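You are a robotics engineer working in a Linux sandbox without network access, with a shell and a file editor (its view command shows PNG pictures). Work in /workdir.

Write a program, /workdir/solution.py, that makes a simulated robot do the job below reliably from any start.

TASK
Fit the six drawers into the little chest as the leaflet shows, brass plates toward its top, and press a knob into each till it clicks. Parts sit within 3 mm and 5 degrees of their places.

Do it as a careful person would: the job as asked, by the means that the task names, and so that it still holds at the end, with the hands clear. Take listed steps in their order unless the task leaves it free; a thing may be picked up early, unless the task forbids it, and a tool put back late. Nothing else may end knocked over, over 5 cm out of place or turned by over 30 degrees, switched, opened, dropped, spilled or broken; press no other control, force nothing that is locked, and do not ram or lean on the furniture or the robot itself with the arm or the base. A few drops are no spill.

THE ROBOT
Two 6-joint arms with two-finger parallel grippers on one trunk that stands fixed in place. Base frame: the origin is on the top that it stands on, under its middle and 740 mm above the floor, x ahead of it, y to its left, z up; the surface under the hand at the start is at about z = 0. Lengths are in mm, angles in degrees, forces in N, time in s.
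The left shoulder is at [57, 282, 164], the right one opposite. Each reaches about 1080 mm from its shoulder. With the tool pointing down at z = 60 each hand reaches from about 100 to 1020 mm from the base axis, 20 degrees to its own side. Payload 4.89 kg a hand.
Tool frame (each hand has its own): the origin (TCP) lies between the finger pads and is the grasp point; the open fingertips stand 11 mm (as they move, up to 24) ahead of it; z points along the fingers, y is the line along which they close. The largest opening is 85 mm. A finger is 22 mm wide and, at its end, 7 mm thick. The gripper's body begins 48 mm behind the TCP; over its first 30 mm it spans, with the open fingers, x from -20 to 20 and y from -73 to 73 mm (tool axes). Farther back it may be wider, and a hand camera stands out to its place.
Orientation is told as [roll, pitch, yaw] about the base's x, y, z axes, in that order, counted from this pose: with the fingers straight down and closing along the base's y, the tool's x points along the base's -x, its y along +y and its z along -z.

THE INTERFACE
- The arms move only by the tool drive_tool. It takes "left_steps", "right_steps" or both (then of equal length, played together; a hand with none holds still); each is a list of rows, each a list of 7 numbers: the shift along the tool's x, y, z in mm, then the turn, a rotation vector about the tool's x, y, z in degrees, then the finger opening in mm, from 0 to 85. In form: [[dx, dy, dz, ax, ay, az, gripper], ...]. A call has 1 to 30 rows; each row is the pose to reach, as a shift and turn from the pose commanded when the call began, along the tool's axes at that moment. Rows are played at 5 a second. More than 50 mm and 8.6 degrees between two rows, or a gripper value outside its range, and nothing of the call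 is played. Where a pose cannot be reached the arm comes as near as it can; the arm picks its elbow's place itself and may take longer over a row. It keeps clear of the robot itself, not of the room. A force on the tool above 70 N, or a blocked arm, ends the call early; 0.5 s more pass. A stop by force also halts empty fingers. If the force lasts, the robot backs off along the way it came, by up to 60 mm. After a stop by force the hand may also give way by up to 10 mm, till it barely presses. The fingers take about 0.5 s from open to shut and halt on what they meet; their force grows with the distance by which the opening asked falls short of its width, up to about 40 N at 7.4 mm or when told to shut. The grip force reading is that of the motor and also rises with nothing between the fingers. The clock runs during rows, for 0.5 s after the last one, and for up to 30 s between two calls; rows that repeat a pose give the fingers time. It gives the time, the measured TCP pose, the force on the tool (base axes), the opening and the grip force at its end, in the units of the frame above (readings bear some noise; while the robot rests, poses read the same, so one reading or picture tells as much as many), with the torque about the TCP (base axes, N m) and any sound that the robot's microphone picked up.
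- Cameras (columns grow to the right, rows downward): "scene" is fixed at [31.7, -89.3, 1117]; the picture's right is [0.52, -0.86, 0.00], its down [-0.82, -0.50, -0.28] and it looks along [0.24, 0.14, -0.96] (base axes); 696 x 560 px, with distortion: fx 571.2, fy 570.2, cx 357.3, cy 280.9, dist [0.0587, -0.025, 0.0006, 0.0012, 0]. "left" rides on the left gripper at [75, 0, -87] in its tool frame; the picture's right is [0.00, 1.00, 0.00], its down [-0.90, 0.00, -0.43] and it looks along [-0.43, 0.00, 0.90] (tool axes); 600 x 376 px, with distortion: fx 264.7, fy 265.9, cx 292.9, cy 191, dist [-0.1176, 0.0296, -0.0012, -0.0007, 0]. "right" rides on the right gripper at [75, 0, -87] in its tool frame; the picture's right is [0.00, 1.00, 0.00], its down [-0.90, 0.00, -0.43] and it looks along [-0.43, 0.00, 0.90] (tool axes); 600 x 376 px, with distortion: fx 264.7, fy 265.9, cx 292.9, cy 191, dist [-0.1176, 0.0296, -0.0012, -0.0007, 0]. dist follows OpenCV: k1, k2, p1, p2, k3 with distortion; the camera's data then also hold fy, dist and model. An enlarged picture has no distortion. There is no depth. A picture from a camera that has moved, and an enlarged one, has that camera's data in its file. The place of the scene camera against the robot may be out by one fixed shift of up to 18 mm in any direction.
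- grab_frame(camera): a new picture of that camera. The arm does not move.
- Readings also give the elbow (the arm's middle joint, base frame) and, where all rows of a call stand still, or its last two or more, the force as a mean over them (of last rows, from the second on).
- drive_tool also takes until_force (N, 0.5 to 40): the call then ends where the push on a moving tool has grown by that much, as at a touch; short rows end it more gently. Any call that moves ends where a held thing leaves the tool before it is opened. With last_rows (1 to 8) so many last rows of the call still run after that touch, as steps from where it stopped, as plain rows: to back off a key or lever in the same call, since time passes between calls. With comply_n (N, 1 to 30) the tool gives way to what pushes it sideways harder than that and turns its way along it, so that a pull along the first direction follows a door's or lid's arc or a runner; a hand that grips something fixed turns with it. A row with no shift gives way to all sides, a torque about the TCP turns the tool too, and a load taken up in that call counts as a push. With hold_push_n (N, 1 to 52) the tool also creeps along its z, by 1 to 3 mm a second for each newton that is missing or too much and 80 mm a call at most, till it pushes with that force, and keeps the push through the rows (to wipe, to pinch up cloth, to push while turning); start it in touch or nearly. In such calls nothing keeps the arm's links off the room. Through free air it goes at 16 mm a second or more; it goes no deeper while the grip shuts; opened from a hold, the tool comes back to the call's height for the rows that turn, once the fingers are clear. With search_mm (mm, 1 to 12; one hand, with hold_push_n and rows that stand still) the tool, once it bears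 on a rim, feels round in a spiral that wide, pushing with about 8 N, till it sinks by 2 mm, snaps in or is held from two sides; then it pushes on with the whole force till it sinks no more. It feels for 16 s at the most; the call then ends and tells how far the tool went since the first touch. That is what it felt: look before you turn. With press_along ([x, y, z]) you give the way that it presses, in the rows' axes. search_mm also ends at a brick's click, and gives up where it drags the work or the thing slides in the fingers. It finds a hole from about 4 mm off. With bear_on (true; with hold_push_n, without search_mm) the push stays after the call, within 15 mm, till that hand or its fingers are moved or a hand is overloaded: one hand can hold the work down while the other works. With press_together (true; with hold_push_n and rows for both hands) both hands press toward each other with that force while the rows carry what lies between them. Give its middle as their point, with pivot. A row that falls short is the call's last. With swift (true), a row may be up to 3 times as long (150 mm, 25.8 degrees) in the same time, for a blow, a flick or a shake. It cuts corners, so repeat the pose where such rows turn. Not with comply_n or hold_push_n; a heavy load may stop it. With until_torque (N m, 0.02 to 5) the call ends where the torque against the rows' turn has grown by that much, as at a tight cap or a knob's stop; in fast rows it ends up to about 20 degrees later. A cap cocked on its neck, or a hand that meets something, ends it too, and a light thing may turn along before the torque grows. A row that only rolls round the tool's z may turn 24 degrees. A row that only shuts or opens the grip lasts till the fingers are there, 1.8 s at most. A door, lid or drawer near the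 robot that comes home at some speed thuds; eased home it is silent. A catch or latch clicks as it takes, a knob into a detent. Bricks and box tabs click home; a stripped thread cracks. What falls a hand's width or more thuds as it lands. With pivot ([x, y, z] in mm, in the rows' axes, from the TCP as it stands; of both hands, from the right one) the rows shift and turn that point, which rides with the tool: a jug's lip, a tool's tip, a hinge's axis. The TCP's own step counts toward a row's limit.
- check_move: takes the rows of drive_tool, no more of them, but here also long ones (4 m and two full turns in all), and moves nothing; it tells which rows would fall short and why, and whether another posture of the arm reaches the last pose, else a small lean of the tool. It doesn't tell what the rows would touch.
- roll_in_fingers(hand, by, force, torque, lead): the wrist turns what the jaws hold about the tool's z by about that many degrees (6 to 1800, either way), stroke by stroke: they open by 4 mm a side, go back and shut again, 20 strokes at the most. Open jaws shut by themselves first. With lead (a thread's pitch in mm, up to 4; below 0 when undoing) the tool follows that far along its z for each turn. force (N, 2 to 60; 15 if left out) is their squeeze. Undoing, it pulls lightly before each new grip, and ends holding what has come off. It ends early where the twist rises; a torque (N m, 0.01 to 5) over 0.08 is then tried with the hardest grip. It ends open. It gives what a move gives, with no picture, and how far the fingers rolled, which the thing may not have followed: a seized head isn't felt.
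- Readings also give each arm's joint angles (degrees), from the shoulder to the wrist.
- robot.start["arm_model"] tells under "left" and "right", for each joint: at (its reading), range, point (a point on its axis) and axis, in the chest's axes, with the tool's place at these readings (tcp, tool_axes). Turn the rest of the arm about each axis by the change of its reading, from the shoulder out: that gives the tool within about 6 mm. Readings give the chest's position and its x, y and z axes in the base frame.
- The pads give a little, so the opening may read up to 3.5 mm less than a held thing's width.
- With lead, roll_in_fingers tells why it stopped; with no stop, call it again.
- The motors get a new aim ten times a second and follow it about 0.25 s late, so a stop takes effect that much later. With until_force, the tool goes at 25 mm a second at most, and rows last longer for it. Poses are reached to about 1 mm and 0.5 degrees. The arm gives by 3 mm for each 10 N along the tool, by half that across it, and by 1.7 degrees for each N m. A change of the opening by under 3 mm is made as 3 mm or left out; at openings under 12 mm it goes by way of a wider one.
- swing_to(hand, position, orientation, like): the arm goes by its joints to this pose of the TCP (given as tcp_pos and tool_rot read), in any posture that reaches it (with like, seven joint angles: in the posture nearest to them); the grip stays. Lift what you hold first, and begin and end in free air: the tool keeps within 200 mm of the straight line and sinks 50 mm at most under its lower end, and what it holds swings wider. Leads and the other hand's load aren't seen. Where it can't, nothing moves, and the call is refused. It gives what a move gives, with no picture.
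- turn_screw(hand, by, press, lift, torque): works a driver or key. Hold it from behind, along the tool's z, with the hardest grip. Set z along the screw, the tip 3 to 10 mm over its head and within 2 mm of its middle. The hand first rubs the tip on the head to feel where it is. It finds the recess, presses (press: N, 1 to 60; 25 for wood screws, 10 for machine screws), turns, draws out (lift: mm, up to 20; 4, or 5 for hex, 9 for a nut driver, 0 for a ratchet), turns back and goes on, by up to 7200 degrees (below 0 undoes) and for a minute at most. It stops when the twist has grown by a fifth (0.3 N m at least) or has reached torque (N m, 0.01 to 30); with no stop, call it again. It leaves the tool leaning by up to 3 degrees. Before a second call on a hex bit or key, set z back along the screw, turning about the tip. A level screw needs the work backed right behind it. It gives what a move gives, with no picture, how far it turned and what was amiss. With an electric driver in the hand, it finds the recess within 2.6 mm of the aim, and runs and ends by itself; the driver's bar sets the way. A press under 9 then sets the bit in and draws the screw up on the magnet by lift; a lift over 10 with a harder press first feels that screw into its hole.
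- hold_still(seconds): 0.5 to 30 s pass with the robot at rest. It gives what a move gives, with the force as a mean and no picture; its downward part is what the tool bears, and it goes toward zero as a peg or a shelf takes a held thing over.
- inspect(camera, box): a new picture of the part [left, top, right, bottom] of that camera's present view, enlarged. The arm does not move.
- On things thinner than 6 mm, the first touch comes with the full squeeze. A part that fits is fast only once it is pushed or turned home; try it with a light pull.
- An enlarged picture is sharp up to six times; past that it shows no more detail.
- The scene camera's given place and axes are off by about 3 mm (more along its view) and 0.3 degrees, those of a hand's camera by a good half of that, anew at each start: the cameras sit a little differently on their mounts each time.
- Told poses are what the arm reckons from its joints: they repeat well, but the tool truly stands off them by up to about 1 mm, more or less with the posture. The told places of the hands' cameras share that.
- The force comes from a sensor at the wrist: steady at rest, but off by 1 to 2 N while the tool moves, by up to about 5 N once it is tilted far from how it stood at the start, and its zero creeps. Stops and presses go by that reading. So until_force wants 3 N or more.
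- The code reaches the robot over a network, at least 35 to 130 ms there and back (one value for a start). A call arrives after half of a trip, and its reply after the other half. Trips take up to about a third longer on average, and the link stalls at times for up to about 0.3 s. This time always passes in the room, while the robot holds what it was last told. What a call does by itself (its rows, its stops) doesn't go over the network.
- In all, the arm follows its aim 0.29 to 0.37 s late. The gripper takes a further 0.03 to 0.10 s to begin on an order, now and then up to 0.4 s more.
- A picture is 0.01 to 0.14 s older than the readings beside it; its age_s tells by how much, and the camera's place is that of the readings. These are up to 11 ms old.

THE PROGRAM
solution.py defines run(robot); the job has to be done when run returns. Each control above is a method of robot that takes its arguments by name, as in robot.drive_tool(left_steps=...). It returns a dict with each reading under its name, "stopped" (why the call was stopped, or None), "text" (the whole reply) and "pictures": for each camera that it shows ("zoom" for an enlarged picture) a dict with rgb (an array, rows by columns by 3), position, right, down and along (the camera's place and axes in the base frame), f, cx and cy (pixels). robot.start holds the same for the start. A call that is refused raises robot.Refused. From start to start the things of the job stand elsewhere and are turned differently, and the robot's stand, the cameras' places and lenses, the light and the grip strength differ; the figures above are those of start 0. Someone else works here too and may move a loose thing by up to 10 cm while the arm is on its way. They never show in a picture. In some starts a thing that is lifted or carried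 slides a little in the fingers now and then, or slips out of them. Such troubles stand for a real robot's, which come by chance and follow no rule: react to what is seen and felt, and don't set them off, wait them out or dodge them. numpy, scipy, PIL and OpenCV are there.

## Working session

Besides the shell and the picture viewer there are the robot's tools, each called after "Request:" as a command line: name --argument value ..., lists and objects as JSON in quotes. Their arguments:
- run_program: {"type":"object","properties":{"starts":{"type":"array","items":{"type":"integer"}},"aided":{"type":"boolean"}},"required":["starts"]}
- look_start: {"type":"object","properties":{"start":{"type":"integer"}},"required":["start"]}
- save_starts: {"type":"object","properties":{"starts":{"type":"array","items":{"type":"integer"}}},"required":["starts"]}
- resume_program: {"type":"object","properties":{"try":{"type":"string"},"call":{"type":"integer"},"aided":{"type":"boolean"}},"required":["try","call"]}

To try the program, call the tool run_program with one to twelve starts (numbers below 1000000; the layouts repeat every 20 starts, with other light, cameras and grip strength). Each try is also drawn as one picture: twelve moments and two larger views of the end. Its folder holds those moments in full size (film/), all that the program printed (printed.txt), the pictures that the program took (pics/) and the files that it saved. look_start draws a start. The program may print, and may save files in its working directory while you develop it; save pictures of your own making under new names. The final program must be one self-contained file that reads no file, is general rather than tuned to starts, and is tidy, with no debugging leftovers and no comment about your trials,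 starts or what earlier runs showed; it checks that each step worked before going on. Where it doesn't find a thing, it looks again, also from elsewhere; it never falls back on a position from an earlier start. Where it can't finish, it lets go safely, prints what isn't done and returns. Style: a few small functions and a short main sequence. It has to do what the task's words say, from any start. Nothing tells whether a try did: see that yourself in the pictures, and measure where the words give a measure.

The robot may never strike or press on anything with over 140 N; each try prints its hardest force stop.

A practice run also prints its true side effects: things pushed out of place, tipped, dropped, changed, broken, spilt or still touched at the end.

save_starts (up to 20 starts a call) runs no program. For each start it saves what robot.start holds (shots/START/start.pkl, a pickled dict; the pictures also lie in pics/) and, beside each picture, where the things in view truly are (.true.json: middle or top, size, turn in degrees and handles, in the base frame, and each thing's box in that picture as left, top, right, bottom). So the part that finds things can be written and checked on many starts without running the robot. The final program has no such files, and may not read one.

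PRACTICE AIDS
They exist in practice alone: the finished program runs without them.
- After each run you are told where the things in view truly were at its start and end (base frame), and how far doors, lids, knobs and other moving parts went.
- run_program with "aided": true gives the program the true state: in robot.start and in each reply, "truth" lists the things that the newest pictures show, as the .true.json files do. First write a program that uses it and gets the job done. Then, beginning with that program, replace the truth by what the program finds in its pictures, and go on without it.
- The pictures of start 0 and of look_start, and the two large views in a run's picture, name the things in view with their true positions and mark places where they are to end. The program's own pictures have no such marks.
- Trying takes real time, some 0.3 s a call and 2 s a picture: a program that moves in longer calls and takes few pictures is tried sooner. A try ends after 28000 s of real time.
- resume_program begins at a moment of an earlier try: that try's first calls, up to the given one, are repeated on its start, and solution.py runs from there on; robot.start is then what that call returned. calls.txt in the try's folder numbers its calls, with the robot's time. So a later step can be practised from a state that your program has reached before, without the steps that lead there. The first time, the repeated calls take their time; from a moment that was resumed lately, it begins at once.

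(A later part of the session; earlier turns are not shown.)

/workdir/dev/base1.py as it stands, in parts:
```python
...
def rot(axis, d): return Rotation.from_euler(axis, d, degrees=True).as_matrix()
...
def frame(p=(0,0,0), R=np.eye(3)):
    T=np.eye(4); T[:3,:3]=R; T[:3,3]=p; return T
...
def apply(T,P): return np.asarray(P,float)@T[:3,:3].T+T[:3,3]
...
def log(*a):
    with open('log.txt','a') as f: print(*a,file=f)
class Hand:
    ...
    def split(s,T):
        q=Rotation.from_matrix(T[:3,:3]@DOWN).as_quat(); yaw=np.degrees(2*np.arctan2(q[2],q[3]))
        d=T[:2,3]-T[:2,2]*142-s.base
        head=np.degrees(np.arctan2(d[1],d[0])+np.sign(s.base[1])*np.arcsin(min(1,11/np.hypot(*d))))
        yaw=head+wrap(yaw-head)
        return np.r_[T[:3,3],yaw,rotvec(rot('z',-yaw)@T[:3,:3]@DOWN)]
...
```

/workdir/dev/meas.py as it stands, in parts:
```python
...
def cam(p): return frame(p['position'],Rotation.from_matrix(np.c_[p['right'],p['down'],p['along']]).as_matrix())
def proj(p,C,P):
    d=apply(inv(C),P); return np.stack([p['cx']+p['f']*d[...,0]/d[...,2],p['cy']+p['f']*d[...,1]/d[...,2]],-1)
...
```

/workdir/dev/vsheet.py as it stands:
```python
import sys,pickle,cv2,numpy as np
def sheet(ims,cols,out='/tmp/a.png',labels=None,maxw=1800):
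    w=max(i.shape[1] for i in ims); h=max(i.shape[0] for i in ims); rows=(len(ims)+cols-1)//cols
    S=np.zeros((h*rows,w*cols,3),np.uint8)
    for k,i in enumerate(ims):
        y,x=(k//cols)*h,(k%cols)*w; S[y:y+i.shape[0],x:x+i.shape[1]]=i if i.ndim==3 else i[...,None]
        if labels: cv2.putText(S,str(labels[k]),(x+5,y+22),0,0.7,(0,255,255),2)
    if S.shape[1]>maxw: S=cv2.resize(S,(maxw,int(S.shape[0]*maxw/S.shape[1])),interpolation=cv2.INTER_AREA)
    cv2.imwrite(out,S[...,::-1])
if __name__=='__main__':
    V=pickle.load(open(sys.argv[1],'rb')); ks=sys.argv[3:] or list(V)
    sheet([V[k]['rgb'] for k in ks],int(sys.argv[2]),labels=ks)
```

View /tmp/a.png

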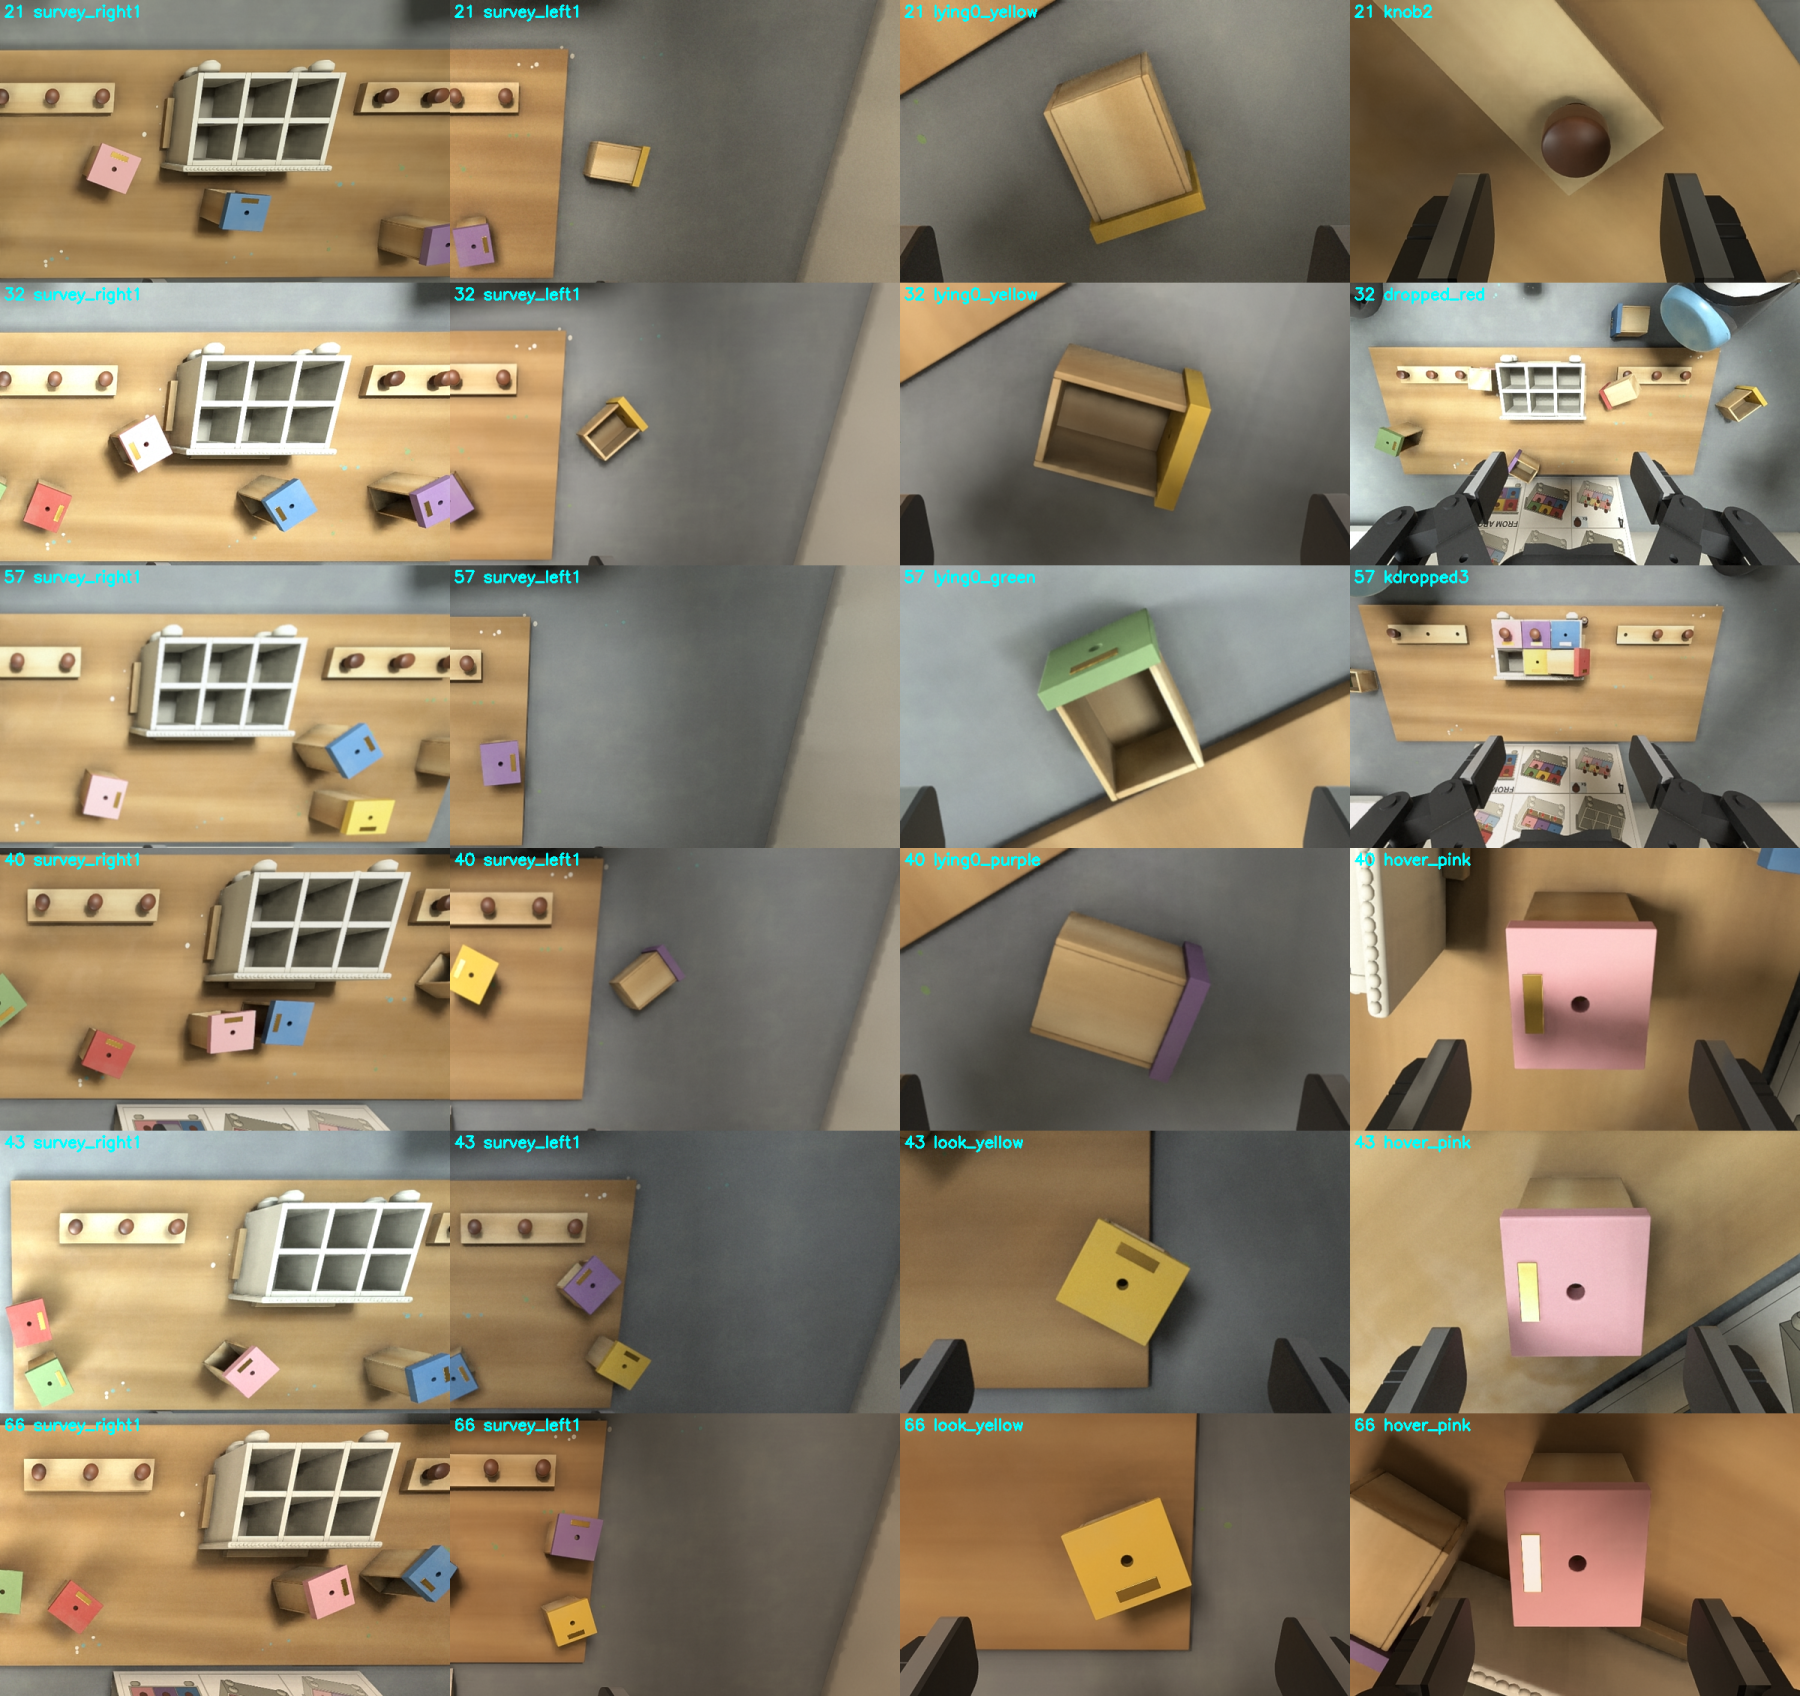

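```bash
cd /workdir; python3 -c "import matplotlib; print(matplotlib.__version__)"; cat > dev/cols.py <<'EOF'
from meas import *
import glob
np.set_printoptions(suppress=True,precision=2,linewidth=200)
def samp(p,P):
    u=proj(p,cam(p),P); ok=(u>2).all(1)&(u[:,0]<597)&(u[:,1]<374)
    if ok.mean()<0.9: return None
    u=u[ok].astype(int); return np.median(p['rgb'][u[:,1],u[:,0]].astype(float),0)
rows=[]
for f in sorted(glob.glob('runs/00[89]*/data.pkl')):
    V=pickle.load(open(f,'rb')); st=f.split('start')[1].split('/')[0]
    K=np.array([t['centre'] for k in V if k.startswith('survey') for t in V[k]['truth'] if 'knob' in t['name']]); C=np.array([K[0,0]+34.5,(K[:,1].max()+K[:,1].min())/2,86])
    for k,p in V.items():
        if not k.startswith(('survey','look','hover','chest','knob')): continue
        for t in p['truth']:
            if 'drawer' in t['name'] and t['tilt']==0 and (k.startswith('survey') or t['name'].split()[1] in k):
                P=apply(frame(np.array(t['centre'])+[0,0,36],rot('z',t['yaw']+90)),[(x,y,0) for x in(-16,-8,0,7) for y in(-18,-10,10,18)])
                c=samp(p,P)
                if c is not None: rows.append((st,p['side'],k,t['name'].split()[1],c))
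            if 'knob' in t['name'] and t['centre'][2]<40 and k.startswith(('survey','knob')) and not k.endswith('all') and abs(t['centre'][1]-p['position'][1])<(150 if k[0]=='s' else 35):
                for nm,P in (('knob',[(x,y,12) for x in(-5,0,5) for y in(-5,0,5)]),('rack',[(x,y,-6) for x in(-13,-11,11,13) for y in(-16,16)])):
                    c=samp(p,np.array(t['centre'])+P)
                    if c is not None: rows.append((st,p['side'],k,nm,c))
        if k.startswith(('survey','chest')) and not k.endswith('all'):
            c=samp(p,C+[(0,y,0) for y in range(-80,80,5)])
            if c is not None: rows.append((st,p['side'],k,'rim',c))
            for y0 in(-330,-150,150,330):
                c=samp(p,C+[(x,y0+y,-71) for x in range(20,220,10) for y in range(-60,60,10)])
                if c is not None: rows.append((st,p['side'],k,'board',c))
            for y0 in(-520,520):
                c=samp(p,C+[(x,y0+y,-86) for x in range(20,220,10) for y in range(-60,60,10)])
                if c is not None: rows.append((st,p['side'],k,'table',c))
pickle.dump(rows,open('/tmp/cols.pkl','wb'))
def ch(c): return np.array([np.log(c[0]/c[1]),np.log(c[2]/c[1])])
COL=dict(red=(255,0,0),yellow=(200,200,0),green=(0,160,0),blue=(0,0,255),purple=(140,0,200),pink=(255,130,200),knob=(90,30,10),rack=(0,200,200),rim=(0,0,0),board=(255,140,0),table=(130,130,130))
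ims=[]
for mode in('raw','rim','board'):
    im=np.full((600,600,3),255,np.uint8)
    for g in np.arange(-1.5,1.6,0.25):
        cv2.line(im,(int(250+g*250),0),(int(250+g*250),600),(225,)*3); cv2.line(im,(0,int(230-g*250)),(600,int(230-g*250)),(225,)*3)
    acc={}
    for st,side,k,n,c in rows:
        ref=np.zeros(2) if mode=='raw' else np.median([ch(r[4]) for r in rows if r[:2]==(st,side) and r[3]==mode],0)
        v=ch(c)-ref+(np.array([0.3,-0.55]) if mode=='board' else 0)
        cv2.circle(im,(int(250+v[0]*250),int(230-v[1]*250)),3,COL[n],-1 if c.max()<245 else 1)
        if c.max()<245: acc.setdefault(n,[]).append(v)
    ims.append(im)
    print(mode,{n:(np.mean(v,0).round(2).tolist(),np.std(v,0).round(2).tolist()) for n,v in acc.items()})
sheet(ims,3)
EOF
python3 dev/cols.py
```

```text
raw {'blue': ([-0.3, 0.21], [0.04, 0.03]), 'purple': ([0.26, 0.25], [0.05, 0.04]), 'pink': ([0.27, -0.02], [0.08, 0.04]), 'knob': ([0.38, -0.27], [0.08, 0.07]), 'rack': ([0.16, -0.33], [0.04, 0.05]), 'rim': ([0.03, -0.08], [0.03, 0.04]), 'board': ([0.23, -0.41], [0.05, 0.05]), 'yellow': ([0.2, -0.87], [0.06, 0.1]), 'table': ([-0.0, -0.06], [0.05, 0.04]), 'red': ([0.72, -0.14], [0.06, 0.04]), 'green': ([-0.16, -0.42], [0.05, 0.05])}
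rim {'blue': ([-0.32, 0.28], [0.02, 0.03]), 'purple': ([0.23, 0.33], [0.03, 0.03]), 'pink': ([0.25, 0.04], [0.07, 0.02]), 'knob': ([0.36, -0.2], [0.06, 0.07]), 'rack': ([0.14, -0.25], [0.03, 0.03]), 'rim': ([0.0, -0.0], [0.01, 0.01]), 'board': ([0.21, -0.35], [0.03, 0.02]), 'yellow': ([0.17, -0.78], [0.04, 0.07]), 'table': ([-0.03, 0.01], [0.03, 0.02]), 'red': ([0.7, -0.08], [0.04, 0.02]), 'green': ([-0.18, -0.35], [0.03, 0.03])}
board {'blue': ([-0.24, 0.07], [0.02, 0.02]), 'purple': ([0.3, 0.12], [0.01, 0.02]), 'pink': ([0.35, -0.16], [0.06, 0.01]), 'knob': ([0.44, -0.41], [0.05, 0.06]), 'rack': ([0.22, -0.46], [0.02, 0.03]), 'rim': ([0.09, -0.22], [0.01, 0.02]), 'board': ([0.3, -0.55], [0.02, 0.02]), 'yellow': ([0.25, -1.0], [0.03, 0.07]), 'table': ([0.06, -0.2], [0.01, 0.02]), 'red': ([0.8, -0.28], [0.03, 0.02]), 'green': ([-0.08, -0.55], [0.02, 0.02])}Traceback (most recent call last):
  File "<string>", line 1, in <module>
    import matplotlib; print(matplotlib.__version__)
    ^^^^^^^^^^^^^^^^^
ModuleNotFoundError: No module named 'matplotlib'
```

View /tmp/a.png

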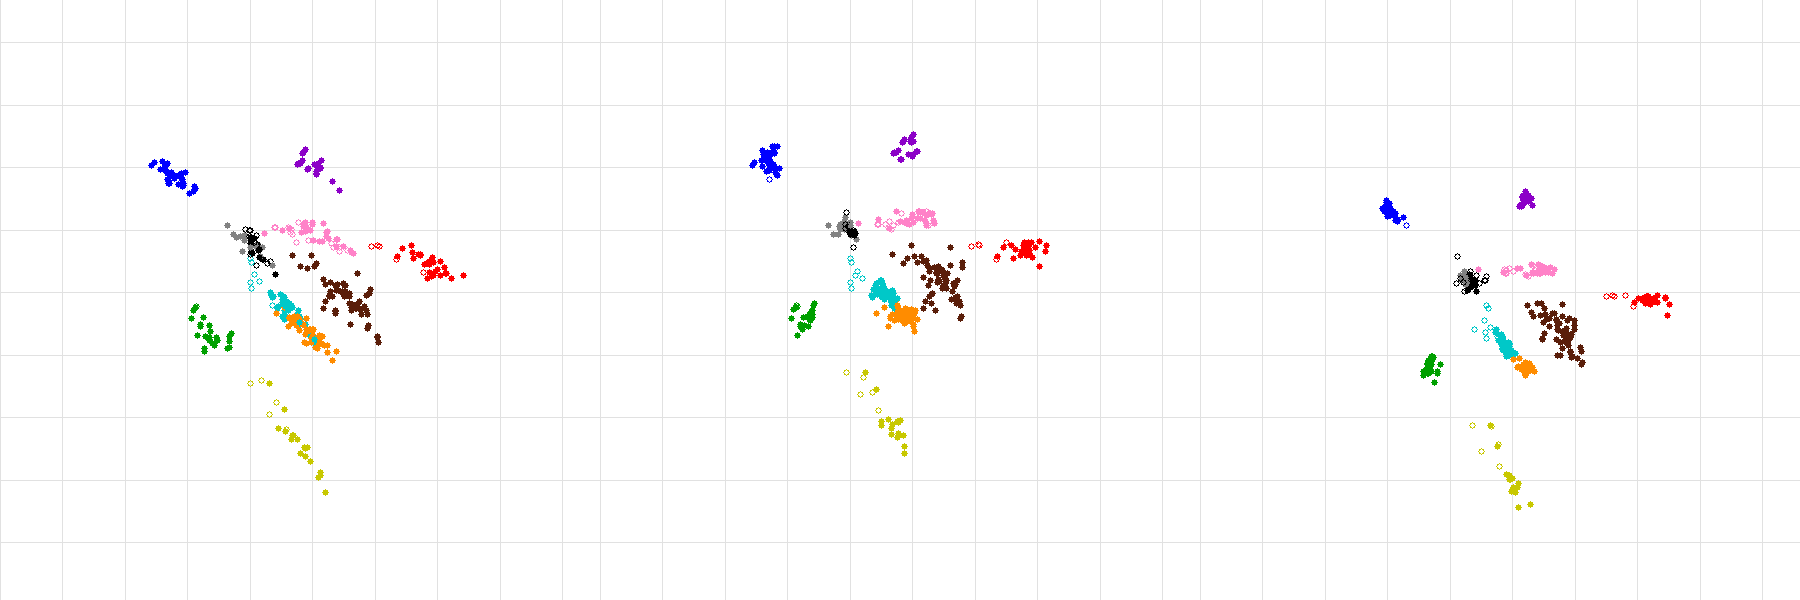

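```bash
cd /workdir; cat > dev/tone.py <<'EOF'
from meas import *
import glob
np.set_printoptions(suppress=True,precision=2,linewidth=200)
pairs=[]
for f in sorted(glob.glob('runs/00[89]*/data.pkl')):
    V=pickle.load(open(f,'rb'))
    for side in('left','right'):
        a=V[f'survey_{side}_all']
        for k in(0,1):
            b=V[f'survey_{side}{k}']
            s=b['f']/a['f']; M=np.array([[1/s,0,a['cx']-b['cx']/s],[0,1/s,a['cy']-b['cy']/s]])
            B=cv2.warpAffine(cv2.GaussianBlur(b['rgb'].astype(np.float32),(0,0),3),M,(600,377),borderValue=(-999,)*3); A=cv2.GaussianBlur(a['rgb'].astype(np.float32),(0,0),3/s)
            g=np.hypot(cv2.Sobel(A.mean(2),-1,1,0),cv2.Sobel(A.mean(2),-1,0,1))
            m=(B.min(2)>0)&(g<12); x,y=A[m].ravel(),B[m].ravel()
            P=[(np.median(x[w]),np.median(y[w])) for lo in range(20,250,10) if (w:=(x+y>=2*lo)&(x+y<2*lo+20)).sum()>60]
            pairs.append(np.array(P))
kn=np.array([0,20,40,60,80,100,120,140,160,180,200,215,230,240,250,256.])
def g(v,x): return np.interp(x,kn,np.log((kn+4)/132)+v)
def res(z):
    v=z[:len(kn)]; e=z[len(kn):]
    return np.r_[np.concatenate([g(v,P[:,1])-g(v,P[:,0])-e[i] for i,P in enumerate(pairs)]),10*v[4],10*v[7],0.05*np.diff(v,2)]
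r=least_squares(res,np.zeros(len(kn)+len(pairs)),loss='cauchy',f_scale=0.02)
print(np.c_[kn,132*np.exp(g(r.x[:len(kn)],kn))-4].T); print(r.x[len(kn):], np.median(abs(r.fun)))
EOF
python3 dev/tone.py
```

```text
[[  0.    20.    40.    60.    80.   100.   120.   140.   160.   180.   200.   215.   230.   240.   250.   256.  ]
 [137.71 139.94 139.91 139.94 139.95 139.97 139.99 140.   140.01 140.02 140.02 140.03 140.04 140.04 140.04 140.04]]
[-0.  0. -0.  0. -0. -0. -0.  0. -0.  0. -0.  0. -0.  0. -0.  0. -0. -0. -0.  0. -0.  0. -0.  0. -0. -0. -0.  0.] 1.296163736332394e-05
```

```bash
cd /workdir; ls; ls dev runs; cat dev/base1.py
```

```text
dev
pics
runs
shots
solution.py
start0
dev:
aided.py
base0.py
base1.py
cols.py
fit1.py
meas.py
meas2.py
sheet.py
tone.py
vsheet.py

runs:
002_start0
003_start0
004_start0
005_start0
006_start0
006_start20
006_start40
007_start2
008_start2
009_start21
009_start32
009_start40
009_start43
009_start57
009_start66
import numpy as np, cv2, pickle, time
from scipy.spatial.transform import Rotation
DOWN = np.diag([-1.0, 1.0, -1.0])
def rot(axis, d): return Rotation.from_euler(axis, d, degrees=True).as_matrix()
def rotvec(R): return Rotation.from_matrix(R).as_rotvec(degrees=True)
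def turned(v): return Rotation.from_rotvec(v, degrees=True).as_matrix()
def frame(p=(0,0,0), R=np.eye(3)):
    T=np.eye(4); T[:3,:3]=R; T[:3,3]=p; return T
def tool(p, yaw=0, lean=0): return frame(p, rot('z',yaw)@rot('y',lean)@DOWN)
def shifted(T,d): return frame(T[:3,3]+d,T[:3,:3])
def apply(T,P): return np.asarray(P,float)@T[:3,:3].T+T[:3,3]
inv=np.linalg.inv
def wrap(a): return (a+180)%360-180
LOG=[]
def log(*a):
    with open('log.txt','a') as f: print(*a,file=f)
class Hand:
    def __init__(s,robot,side):
        s.robot,s.side=robot,side
        s.base=np.array(robot.start['arm_model'][side]['point'][0][:2])
        s.read(robot.start); s.aim=s.pose.copy(); s.n=1; s.grip=85.
        c=robot.start['pictures'][side]; s.lens={k:c[k] for k in('f','fy','cx','cy','dist')}
        s.mount=inv(s.pose)@frame(c['position'],Rotation.from_matrix(np.c_[c['right'],c['down'],c['along']]).as_matrix())
    def read(s,r):
        s.r=r; s.pose=frame(r[s.side+'_tcp_pos'],rot('xyz',r[s.side+'_tool_rot'])@DOWN)
        s.opening=r[s.side+'_opening']; s.force=np.array(r[s.side+'_ft_force'])
    def split(s,T):
        q=Rotation.from_matrix(T[:3,:3]@DOWN).as_quat(); yaw=np.degrees(2*np.arctan2(q[2],q[3]))
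        d=T[:2,3]-T[:2,2]*142-s.base
        head=np.degrees(np.arctan2(d[1],d[0])+np.sign(s.base[1])*np.arcsin(min(1,11/np.hypot(*d))))
        yaw=head+wrap(yaw-head)
        return np.r_[T[:3,3],yaw,rotvec(rot('z',-yaw)@T[:3,:3]@DOWN)]
    def path(s,goals,step,turn):
        out=[]; a=s.split(s.aim)
        for g in goals:
            b=s.split(g); d=b-a
            n=int(np.ceil(max(1e-6,np.linalg.norm(d[:3])/step,(abs(d[3])+np.linalg.norm(d[4:]))/turn)))
            for k in range(1,n+1):
                v=a+d*k/n; out.append(frame(v[:3],rot('z',v[3])@turned(v[4:])@DOWN))
            a=b
        return out
    def rows(s,poses):
        return [[*map(float,(D:=inv(s.aim)@T)[:3,3]),*map(float,rotvec(D[:3,:3])),float(s.grip)] for T in poses]
    def can(s,*goals):
        r=s.robot.check_move(**{s.side+'_steps':s.rows(s.path(goals,2000,80))})
        return 'every row is in reach' in r, r['text']
    def drive(s,poses,**kw):
        r=s.robot.drive_tool(**{s.side+'_steps':s.rows(poses)},**kw); s.read(r)
        err=inv(poses[-1])@s.pose
        if r['stopped'] or 'hold_push_n' in kw or np.linalg.norm(err[:3,3])>2.5: s.aim,s.n=s.pose.copy(),1
        else:
            s.n=min(s.n+1,6); s.aim=poses[-1]@frame(err[:3,3]/s.n,turned(rotvec(err[:3,:3])/s.n))
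        extra=[l for l in r['text'].split('\n') if not l.startswith(('left_','right_','chest ','clock',s.side+' joints'))]
        log(s.side[0],np.round(poses[-1][:3,3],1),'->',s.pose[:3,3],r[s.side+'_tool_rot'],'F',s.force,'o',s.opening,r[s.side+'_grip_force'],'t',r['clock'],extra or '')
        return r
    def move(s,*goals,grip=None,step=45,hold=0,**kw):
        if grip is not None: s.grip=grip
        P=s.path(goals,step,8.3); P+=[P[-1]]*hold
        while P:
            r=s.drive(P[:30],**kw); P=P[30:]
            if r['stopped']: break
        return r
    def jaws(s,g):
        s.grip=g; return s.drive([s.aim])
    def pixel(s,P):
        d=apply(inv(s.pose@s.mount),P); L=s.lens
        u,_=cv2.projectPoints(d.reshape(-1,3),np.zeros(3),np.zeros(3),np.array([[L['f'],0,L['cx']],[0,L['fy'],L['cy']],[0,0,1]]),np.array(L['dist']))
        return u.reshape(-1,2),d
    def zoom(s,P,half):
        u,d=s.pixel(P); u=u[0]; h=np.clip(half*s.lens['f']/d[2],31,188); w=min(300,h*1.59)
        x=np.clip(u[0],w,600-w); y=np.clip(u[1],h,376-h)
        z=s.robot.inspect(camera=s.side,box=[int(x-w),int(y-h),int(x+w),int(y+h)])
        p=z['pictures']['zoom']; p['tool']=s.pose.copy(); p['opening']=s.opening; p['side']=s.side; p['truth']=z.get('truth'); return p
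    def grab(s):
        z=s.robot.grab_frame(camera=s.side); p=z['pictures'][s.side]; p['tool']=s.pose.copy(); p['opening']=s.opening; p['side']=s.side; p['truth']=z.get('truth'); return p
    def facing(s,P,dist,yaw=0,lean=25):
        T=tool((0,0,0),yaw,lean); C=T@s.mount
        return shifted(T,np.array(P)-C[:3,2]*dist-C[:3,3])
def save(name,r):
    pickle.dump(r,open(name+'.pkl','wb'))
```

```bash
cd /workdir; cat dev/fit1.py dev/aided.py; cat dev/vsheet.py
```

```text
from scipy.optimize import least_squares
from scipy.ndimage import map_coordinates, gaussian_filter1d
def cam(p): return frame(p['position'],Rotation.from_matrix(np.c_[p['right'],p['down'],p['along']]).as_matrix())
def proj(p,C,P):
    d=apply(inv(C),P); return np.stack([p['cx']+p['f']*d[...,0]/d[...,2],p['cy']+p['f']*d[...,1]/d[...,2]],-1)
def search(p,a,b,r):
    t=b-a; L=np.linalg.norm(t,axis=1,keepdims=True); n=np.c_[-t[:,1],t[:,0]]/L
    s=np.arange(-r-2,r+2.01,0.5); k=np.linspace(0,1,8)
    U=a[:,None,None]+t[:,None,None]*k[None,None,:,None]+n[:,None,None]*s[None,:,None,None]
    I=cv2.remap(p['rgb'].astype(np.float32),U[...,0].reshape(len(a),-1).astype(np.float32),U[...,1].reshape(len(a),-1).astype(np.float32),cv2.INTER_LINEAR,borderMode=cv2.BORDER_REPLICATE).reshape(len(a),len(s),8,3).mean(2)
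    g=np.linalg.norm(gaussian_filter1d(I,1.5,axis=1,order=1),axis=2)
    j=g[:,4:-4].argmax(1)+4; i=np.arange(len(a)); l,c,rr=g[i,j-1],g[i,j],g[i,j+1]
    o=s[j]+0.5*np.clip(0.5*(l-rr)/(l-2*c+rr-1e-9),-1,1)
    m=(a+b)/2; ins=(m>5).all(1)&(m[:,0]<595)&(m[:,1]<372)
    return m+n*o[:,None],n,c*ins
def pieces(segs,n=3):
    segs=np.array(segs,float); k=np.linspace(0.08,0.92,n+1)
    P=segs[:,None,0]+(segs[:,1]-segs[:,0])[:,None]*k[None,:,None]
    return np.stack([P[:,:-1],P[:,1:]],2).reshape(-1,2,3)
def rect(x,y,w,h,z):
    c=[(x-w/2,y-h/2,z),(x+w/2,y-h/2,z),(x+w/2,y+h/2,z),(x-w/2,y+h/2,z)]; return [(c[i],c[(i+1)%4]) for i in range(4)]
def solve(ps,model,x0,free,rs=(10,6,3,3,2,2),show=None):
    x=np.array(x0,float); free=np.array(free,bool)
    def cams(x): return [cam(p)@frame(x[:3],turned(x[3:6])) for p in ps]
    for r in rs:
        obs=[]
        for k,(p,C) in enumerate(zip(ps,cams(x))):
            u=proj(p,C,model(x[6:],k)); obs.append(search(p,u[:,0],u[:,1],r))
        def res(v):
            y=x.copy(); y[free]=v
            return np.concatenate([((proj(p,C,model(y[6:],k)).mean(1)-q)*n).sum(1)*(w>1.0) for k,(p,C,(q,n,w)) in enumerate(zip(ps,cams(y),obs))])
        f=least_squares(res,x[free],loss='cauchy',f_scale=max(0.5,r/4)); x[free]=f.x
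    return x
V={}
def tip(o): return 24-57+np.sqrt(57**2-(o/2-6.2)**2)
def box(h,b):
    z=h.robot.inspect(camera=h.side,box=b); p=z['pictures']['zoom']; p['tool']=h.pose.copy(); p['opening']=h.opening; p['side']=h.side; p['truth']=z.get('truth'); return p
def thing(p,name): return [t for t in p['truth'] if name in t['name']]
def chestm(x,k):
    S=sum([rect(i*53.5,j*59.5,46.5,52.5,0) for i in(-.5,.5) for j in(-1,0,1)],[])
    return apply(frame(x[:3],rot('z',x[3])),pieces(S))
def drawerm(x,k):
    a=np.radians(np.arange(13)*30); c=np.c_[3.45*np.cos(a),3.45*np.sin(a),0*a]
    return apply(frame(x[:3],rot('z',x[3])),np.r_[pieces(rect(0,0,51,57,0)),pieces(rect(17,0,7,24,0.5),1),np.stack([c[:-1],c[1:]],1)])
def up(h,z): h.move(frame([*h.aim[:2,3],max(z,h.aim[2,3])],h.aim[:3,:3]))
def park(h):
    up(h,220); h.move(tool([380,np.sign(h.base[1])*520,300]),grip=85)
def run(robot):
    try: job(robot)
    finally: save('data',V)
def job(robot):
    H={s:Hand(robot,s) for s in('left','right')}; L,R=H['left'],H['right']
    known={}
    for h,y in((L,330),(R,-280)):
        up(h,350); h.move(tool([385,y,420],0,10))
    for h in(L,R):
        for k,b in enumerate(([0,20,330,228],[270,20,600,228])):
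            p=V[f'survey_{h.side}{k}']=box(h,b)
            for t in p['truth']+robot.start['truth']: known[t['name']+(str(t['centre'][1]) if 'knob' in t['name'] else '')]=t
        V[f'survey_{h.side}_all']=box(h,[0,0,600,376])
    K=np.array([t['centre'] for k,t in known.items() if 'knob' in k]); C=np.array([K[0,0]+34.5,(K[:,1].max()+K[:,1].min())/2,86]); lf=C+[360,0,47]
    chest={}
    park(L)
    for h in(R,L):
        h.move(h.facing(C+[15,0,0],230,0,12)); p=V['chest_'+h.side]=h.zoom(C,90)
        chest[h.side]=solve([p],chestm,[0]*6+[*C,0],[0]*6+[1]*4,rs=(8,4,2,2))[6:]; log('chest',chest[h.side]-[*C,0])
        P=lf+[-40,0,-20]; h.move(h.facing(P,400,0,-15)); V['leaflet_'+h.side]=h.zoom(P,170)
        park(h)
    cells=dict(blue=(-.5,1),purple=(-.5,0),pink=(-.5,-1),yellow=(.5,0),red=(.5,1),green=(.5,-1)); done=[]; last=None
    for c,(i,j) in cells.items():
        t=known[f'small {c} drawer']; h=L if t['centre'][1]>C[1] else R
        if last and last is not h: park(last)
        last=h; up(h,200)
        P=np.array(t['centre'],float); h.move(h.facing(P,270,0,15),grip=85); p=V['look_'+c]=h.zoom(P,85)
        t=(thing(p,c) or [t])[0]
        if t['tilt']>10:
            for k,y in enumerate((60,-60)): h.move(h.facing(P,270,y,0)); V[f'lying{k}_'+c]=h.zoom(P,70)
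            continue
        P=np.array(t['centre'],float)+[0,0,36]; b=t['yaw']+90
        for off in ((90,-90,0,180) if i<0 else (0,180,90,-90)):
            w=51 if off%180 else 57; G=tool(P+[0,0,tip(w)-14],b+off); cell=C+[i*53.5,j*59.5,0]
            if h.can(shifted(G,[0,0,60]),G,shifted(G,[0,0,100]),tool(cell+[0,0,100],off),tool(cell+[0,0,25],off))[0]: break
        h.move(shifted(G,[0,0,50]),grip=w+12); p=V['hover_'+c]=h.zoom(P-[0,0,15],55)
        t2=(thing(p,c) or [t])[0]
        if np.linalg.norm(np.array(t2['centre'])-t['centre'])>3: log('MOVED',t,t2); continue
        r=h.move(G,until_force=6)
        if r['stopped']: continue
        h.jaws(0); p=V['grip_'+c]=h.zoom(P-[0,0,20],50)
        r=h.move(shifted(G,[0,0,95]),step=35)
        if not r['stopped']: r=h.move(tool(cell+[0,0,72+16+tip(w)-14],off),step=35)
        if r['stopped']:
            h.jaws(85); h.move(tool([*h.aim[:2,3],380],0,10)); V['dropped_'+c]=box(h,[0,0,600,376]); log('DROP',thing(V['dropped_'+c],c)); continue
        p=V['held_'+c]=h.zoom(h.pose[:3,3]-[0,0,45],70); log('held',thing(p,c))
        Q=apply(h.pose,[0,0,tip(w)-14]); x=solve([p],drawerm,[0]*6+[*Q,0],[0]*6+[1]*4,rs=(12,8,4,2,2))[6:]
        xc=solve([p],chestm,[0]*6+[*chest[h.side]],[0]*6+[1]*4,rs=(8,4,2,2))[6:]
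        log('inhand',x-[*Q,0],'chest',xc-[*C,0])
        cell=apply(frame(xc[:3],rot('z',xc[3])),[i*53.5,j*59.5,0])
        G=frame(cell,rot('z',xc[3]))@inv(frame(x[:3],rot('z',x[3])))@h.pose; G[2,3]=h.pose[2,3]-10
        h.move(G); G[2,3]=(96 if c in('red','green') or (off%180==0)==(i<0) else 86)+2+tip(w)
        r=h.move(G,until_force=6,step=10)
        h.jaws(w+8); h.move(shifted(h.aim,[0,0,70])); p=V['seated_'+c]=h.zoom(cell,70); log('seated',thing(p,c))
        if thing(p,c) and abs(thing(p,c)[0]['centre'][2]-60)<3: done.append(c)
    knobs=sorted([t for k,t in known.items() if 'knob' in k],key=lambda t:t['centre'][1])
    for n,(t,c) in enumerate(zip(knobs,['green','pink','purple','yellow','blue','red'])):
        if c not in done: continue
        i,j=cells[c]; h=L if t['centre'][1]>C[1] else R
        if last and last is not h: park(last)
        last=h; up(h,180); P=np.array([*t['centre'][:2],41.]); cell=C+[i*53.5,j*59.5,10]
        yaw=np.degrees(np.arctan2(*(P[:2]-h.base)[::-1]))
        for lean in(0,10,20,25,30,35):
            G=tool(P,yaw,lean)@frame([0,0,7.5-24])
            if h.can(shifted(G,[0,0,110]),G,shifted(G,[0,0,110]),shifted(G,cell+[0,0,40]-P))[0]: break
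        log('knob',P,yaw,lean)
        h.move(shifted(G,[0,0,110]),shifted(G,[0,0,40]),grip=40); p=V[f'knob{n}']=h.zoom(P,40)
        r=h.move(G,until_force=6)
        if r['stopped']: continue
        h.jaws(0); V[f'kgrip{n}']=h.zoom(P,25)
        if h.opening<15: log('MISSED',thing(p,'knob')); continue
        r=h.move(shifted(G,[0,0,110]),step=35)
        G2=shifted(G,cell+[0,0,14]-P)
        if not r['stopped']: r=h.move(shifted(G2,[0,0,40]),shifted(G2,[0,0,20]),step=35)
        if r['stopped']:
            h.jaws(85); h.move(tool([380,h.aim[1,3],380],0,10)); V[f'kdropped{n}']=box(h,[0,0,600,376]); log('KDROP',thing(V[f'kdropped{n}'],'knob')); continue
        p=V[f'kheld{n}']=h.zoom(cell+[0,0,20],35); log('kheld',[k for k in thing(p,'knob') if k['centre'][2]>110])
        h.move(shifted(G2,[0,0,9]))
        d=[float(v) for v in h.aim[:3,:3].T@[0,0,-1]]
        r=h.drive([h.aim]*5,hold_push_n=25,search_mm=4,press_along=d); log('depth',h.pose[2,3]-G2[2,3])
        h.jaws(32); h.move(shifted(h.aim,[0,0,50])); p=V[f'kseated{n}']=h.zoom(cell,40); log('kseated',[k for k in thing(p,'knob') if k['centre'][2]>90])
    h.move(h.facing(C+[15,0,0],230,0,12),grip=85); V['final']=h.zoom(C,90)
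    park(last)
import sys,pickle,cv2,numpy as np
def sheet(ims,cols,out='/tmp/a.png',labels=None,maxw=1800):
    w=max(i.shape[1] for i in ims); h=max(i.shape[0] for i in ims); rows=(len(ims)+cols-1)//cols
    S=np.zeros((h*rows,w*cols,3),np.uint8)
    for k,i in enumerate(ims):
        y,x=(k//cols)*h,(k%cols)*w; S[y:y+i.shape[0],x:x+i.shape[1]]=i if i.ndim==3 else i[...,None]
        if labels: cv2.putText(S,str(labels[k]),(x+5,y+22),0,0.7,(0,255,255),2)
    if S.shape[1]>maxw: S=cv2.resize(S,(maxw,int(S.shape[0]*maxw/S.shape[1])),interpolation=cv2.INTER_AREA)
    cv2.imwrite(out,S[...,::-1])
if __name__=='__main__':
    V=pickle.load(open(sys.argv[1],'rb')); ks=sys.argv[3:] or list(V)
    sheet([V[k]['rgb'] for k in ks],int(sys.argv[2]),labels=ks)
```

```bash
cd /workdir; python3 - <<'E'
import pickle
for s in (21,32,57,40,43,66):
    V=pickle.load(open(f'runs/009_start{s}/data.pkl','rb')); print(s,len(V),' '.join(k for k in V if not k.startswith(('survey','chest','leaf','look_','hover_','grip_'))))
E
python3 dev/vsheet.py runs/009_start21/data.pkl 3 survey_left0 survey_left1 survey_left_all survey_right0 survey_right1 survey_right_all chest_left leaflet_left look_blue hover_blue grip_blue held_blue
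```

```text
21 59 held_blue seated_blue held_purple seated_purple held_pink seated_pink lying0_yellow lying1_yellow held_red seated_red held_green seated_green knob0 kgrip0 kheld0 kseated0 knob1 kgrip1 kheld1 kseated1 knob2 kgrip2 kheld2 kseated2 knob4 kgrip4 kheld4 kseated4 knob5 kgrip5 kheld5 kseated5 final
32 38 held_blue seated_blue held_purple seated_purple held_pink seated_pink lying0_yellow lying1_yellow dropped_red held_green seated_green final
57 54 held_blue seated_blue held_purple seated_purple held_pink seated_pink held_yellow seated_yellow held_red seated_red lying0_green lying1_green knob1 kgrip1 kheld1 kseated1 knob2 kgrip2 kheld2 kseated2 knob3 kgrip3 kdropped3 knob4 kgrip4 kheld4 kseated4 final
40 52 lying0_purple lying1_purple held_pink seated_pink held_yellow seated_yellow held_red seated_red held_green seated_green knob0 kgrip0 kheld0 kseated0 knob1 kgrip1 kheld1 kseated1 knob3 kgrip3 kheld3 kseated3 knob5 kgrip5 kheld5 kseated5 final
43 54 held_blue seated_blue held_pink seated_pink held_yellow seated_yellow held_red seated_red held_green seated_green knob0 kgrip0 kheld0 kseated0 knob3 kgrip3 kheld3 kseated3 knob4 kgrip4 kheld4 kseated4 knob5 kgrip5 kheld5 kseated5 final
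66 49 held_blue seated_blue held_purple seated_purple held_pink seated_pink held_yellow seated_yellow held_red seated_red held_green seated_green knob3 kgrip3 kheld3 kseated3 knob5 kgrip5 kheld5 kseated5 final
```

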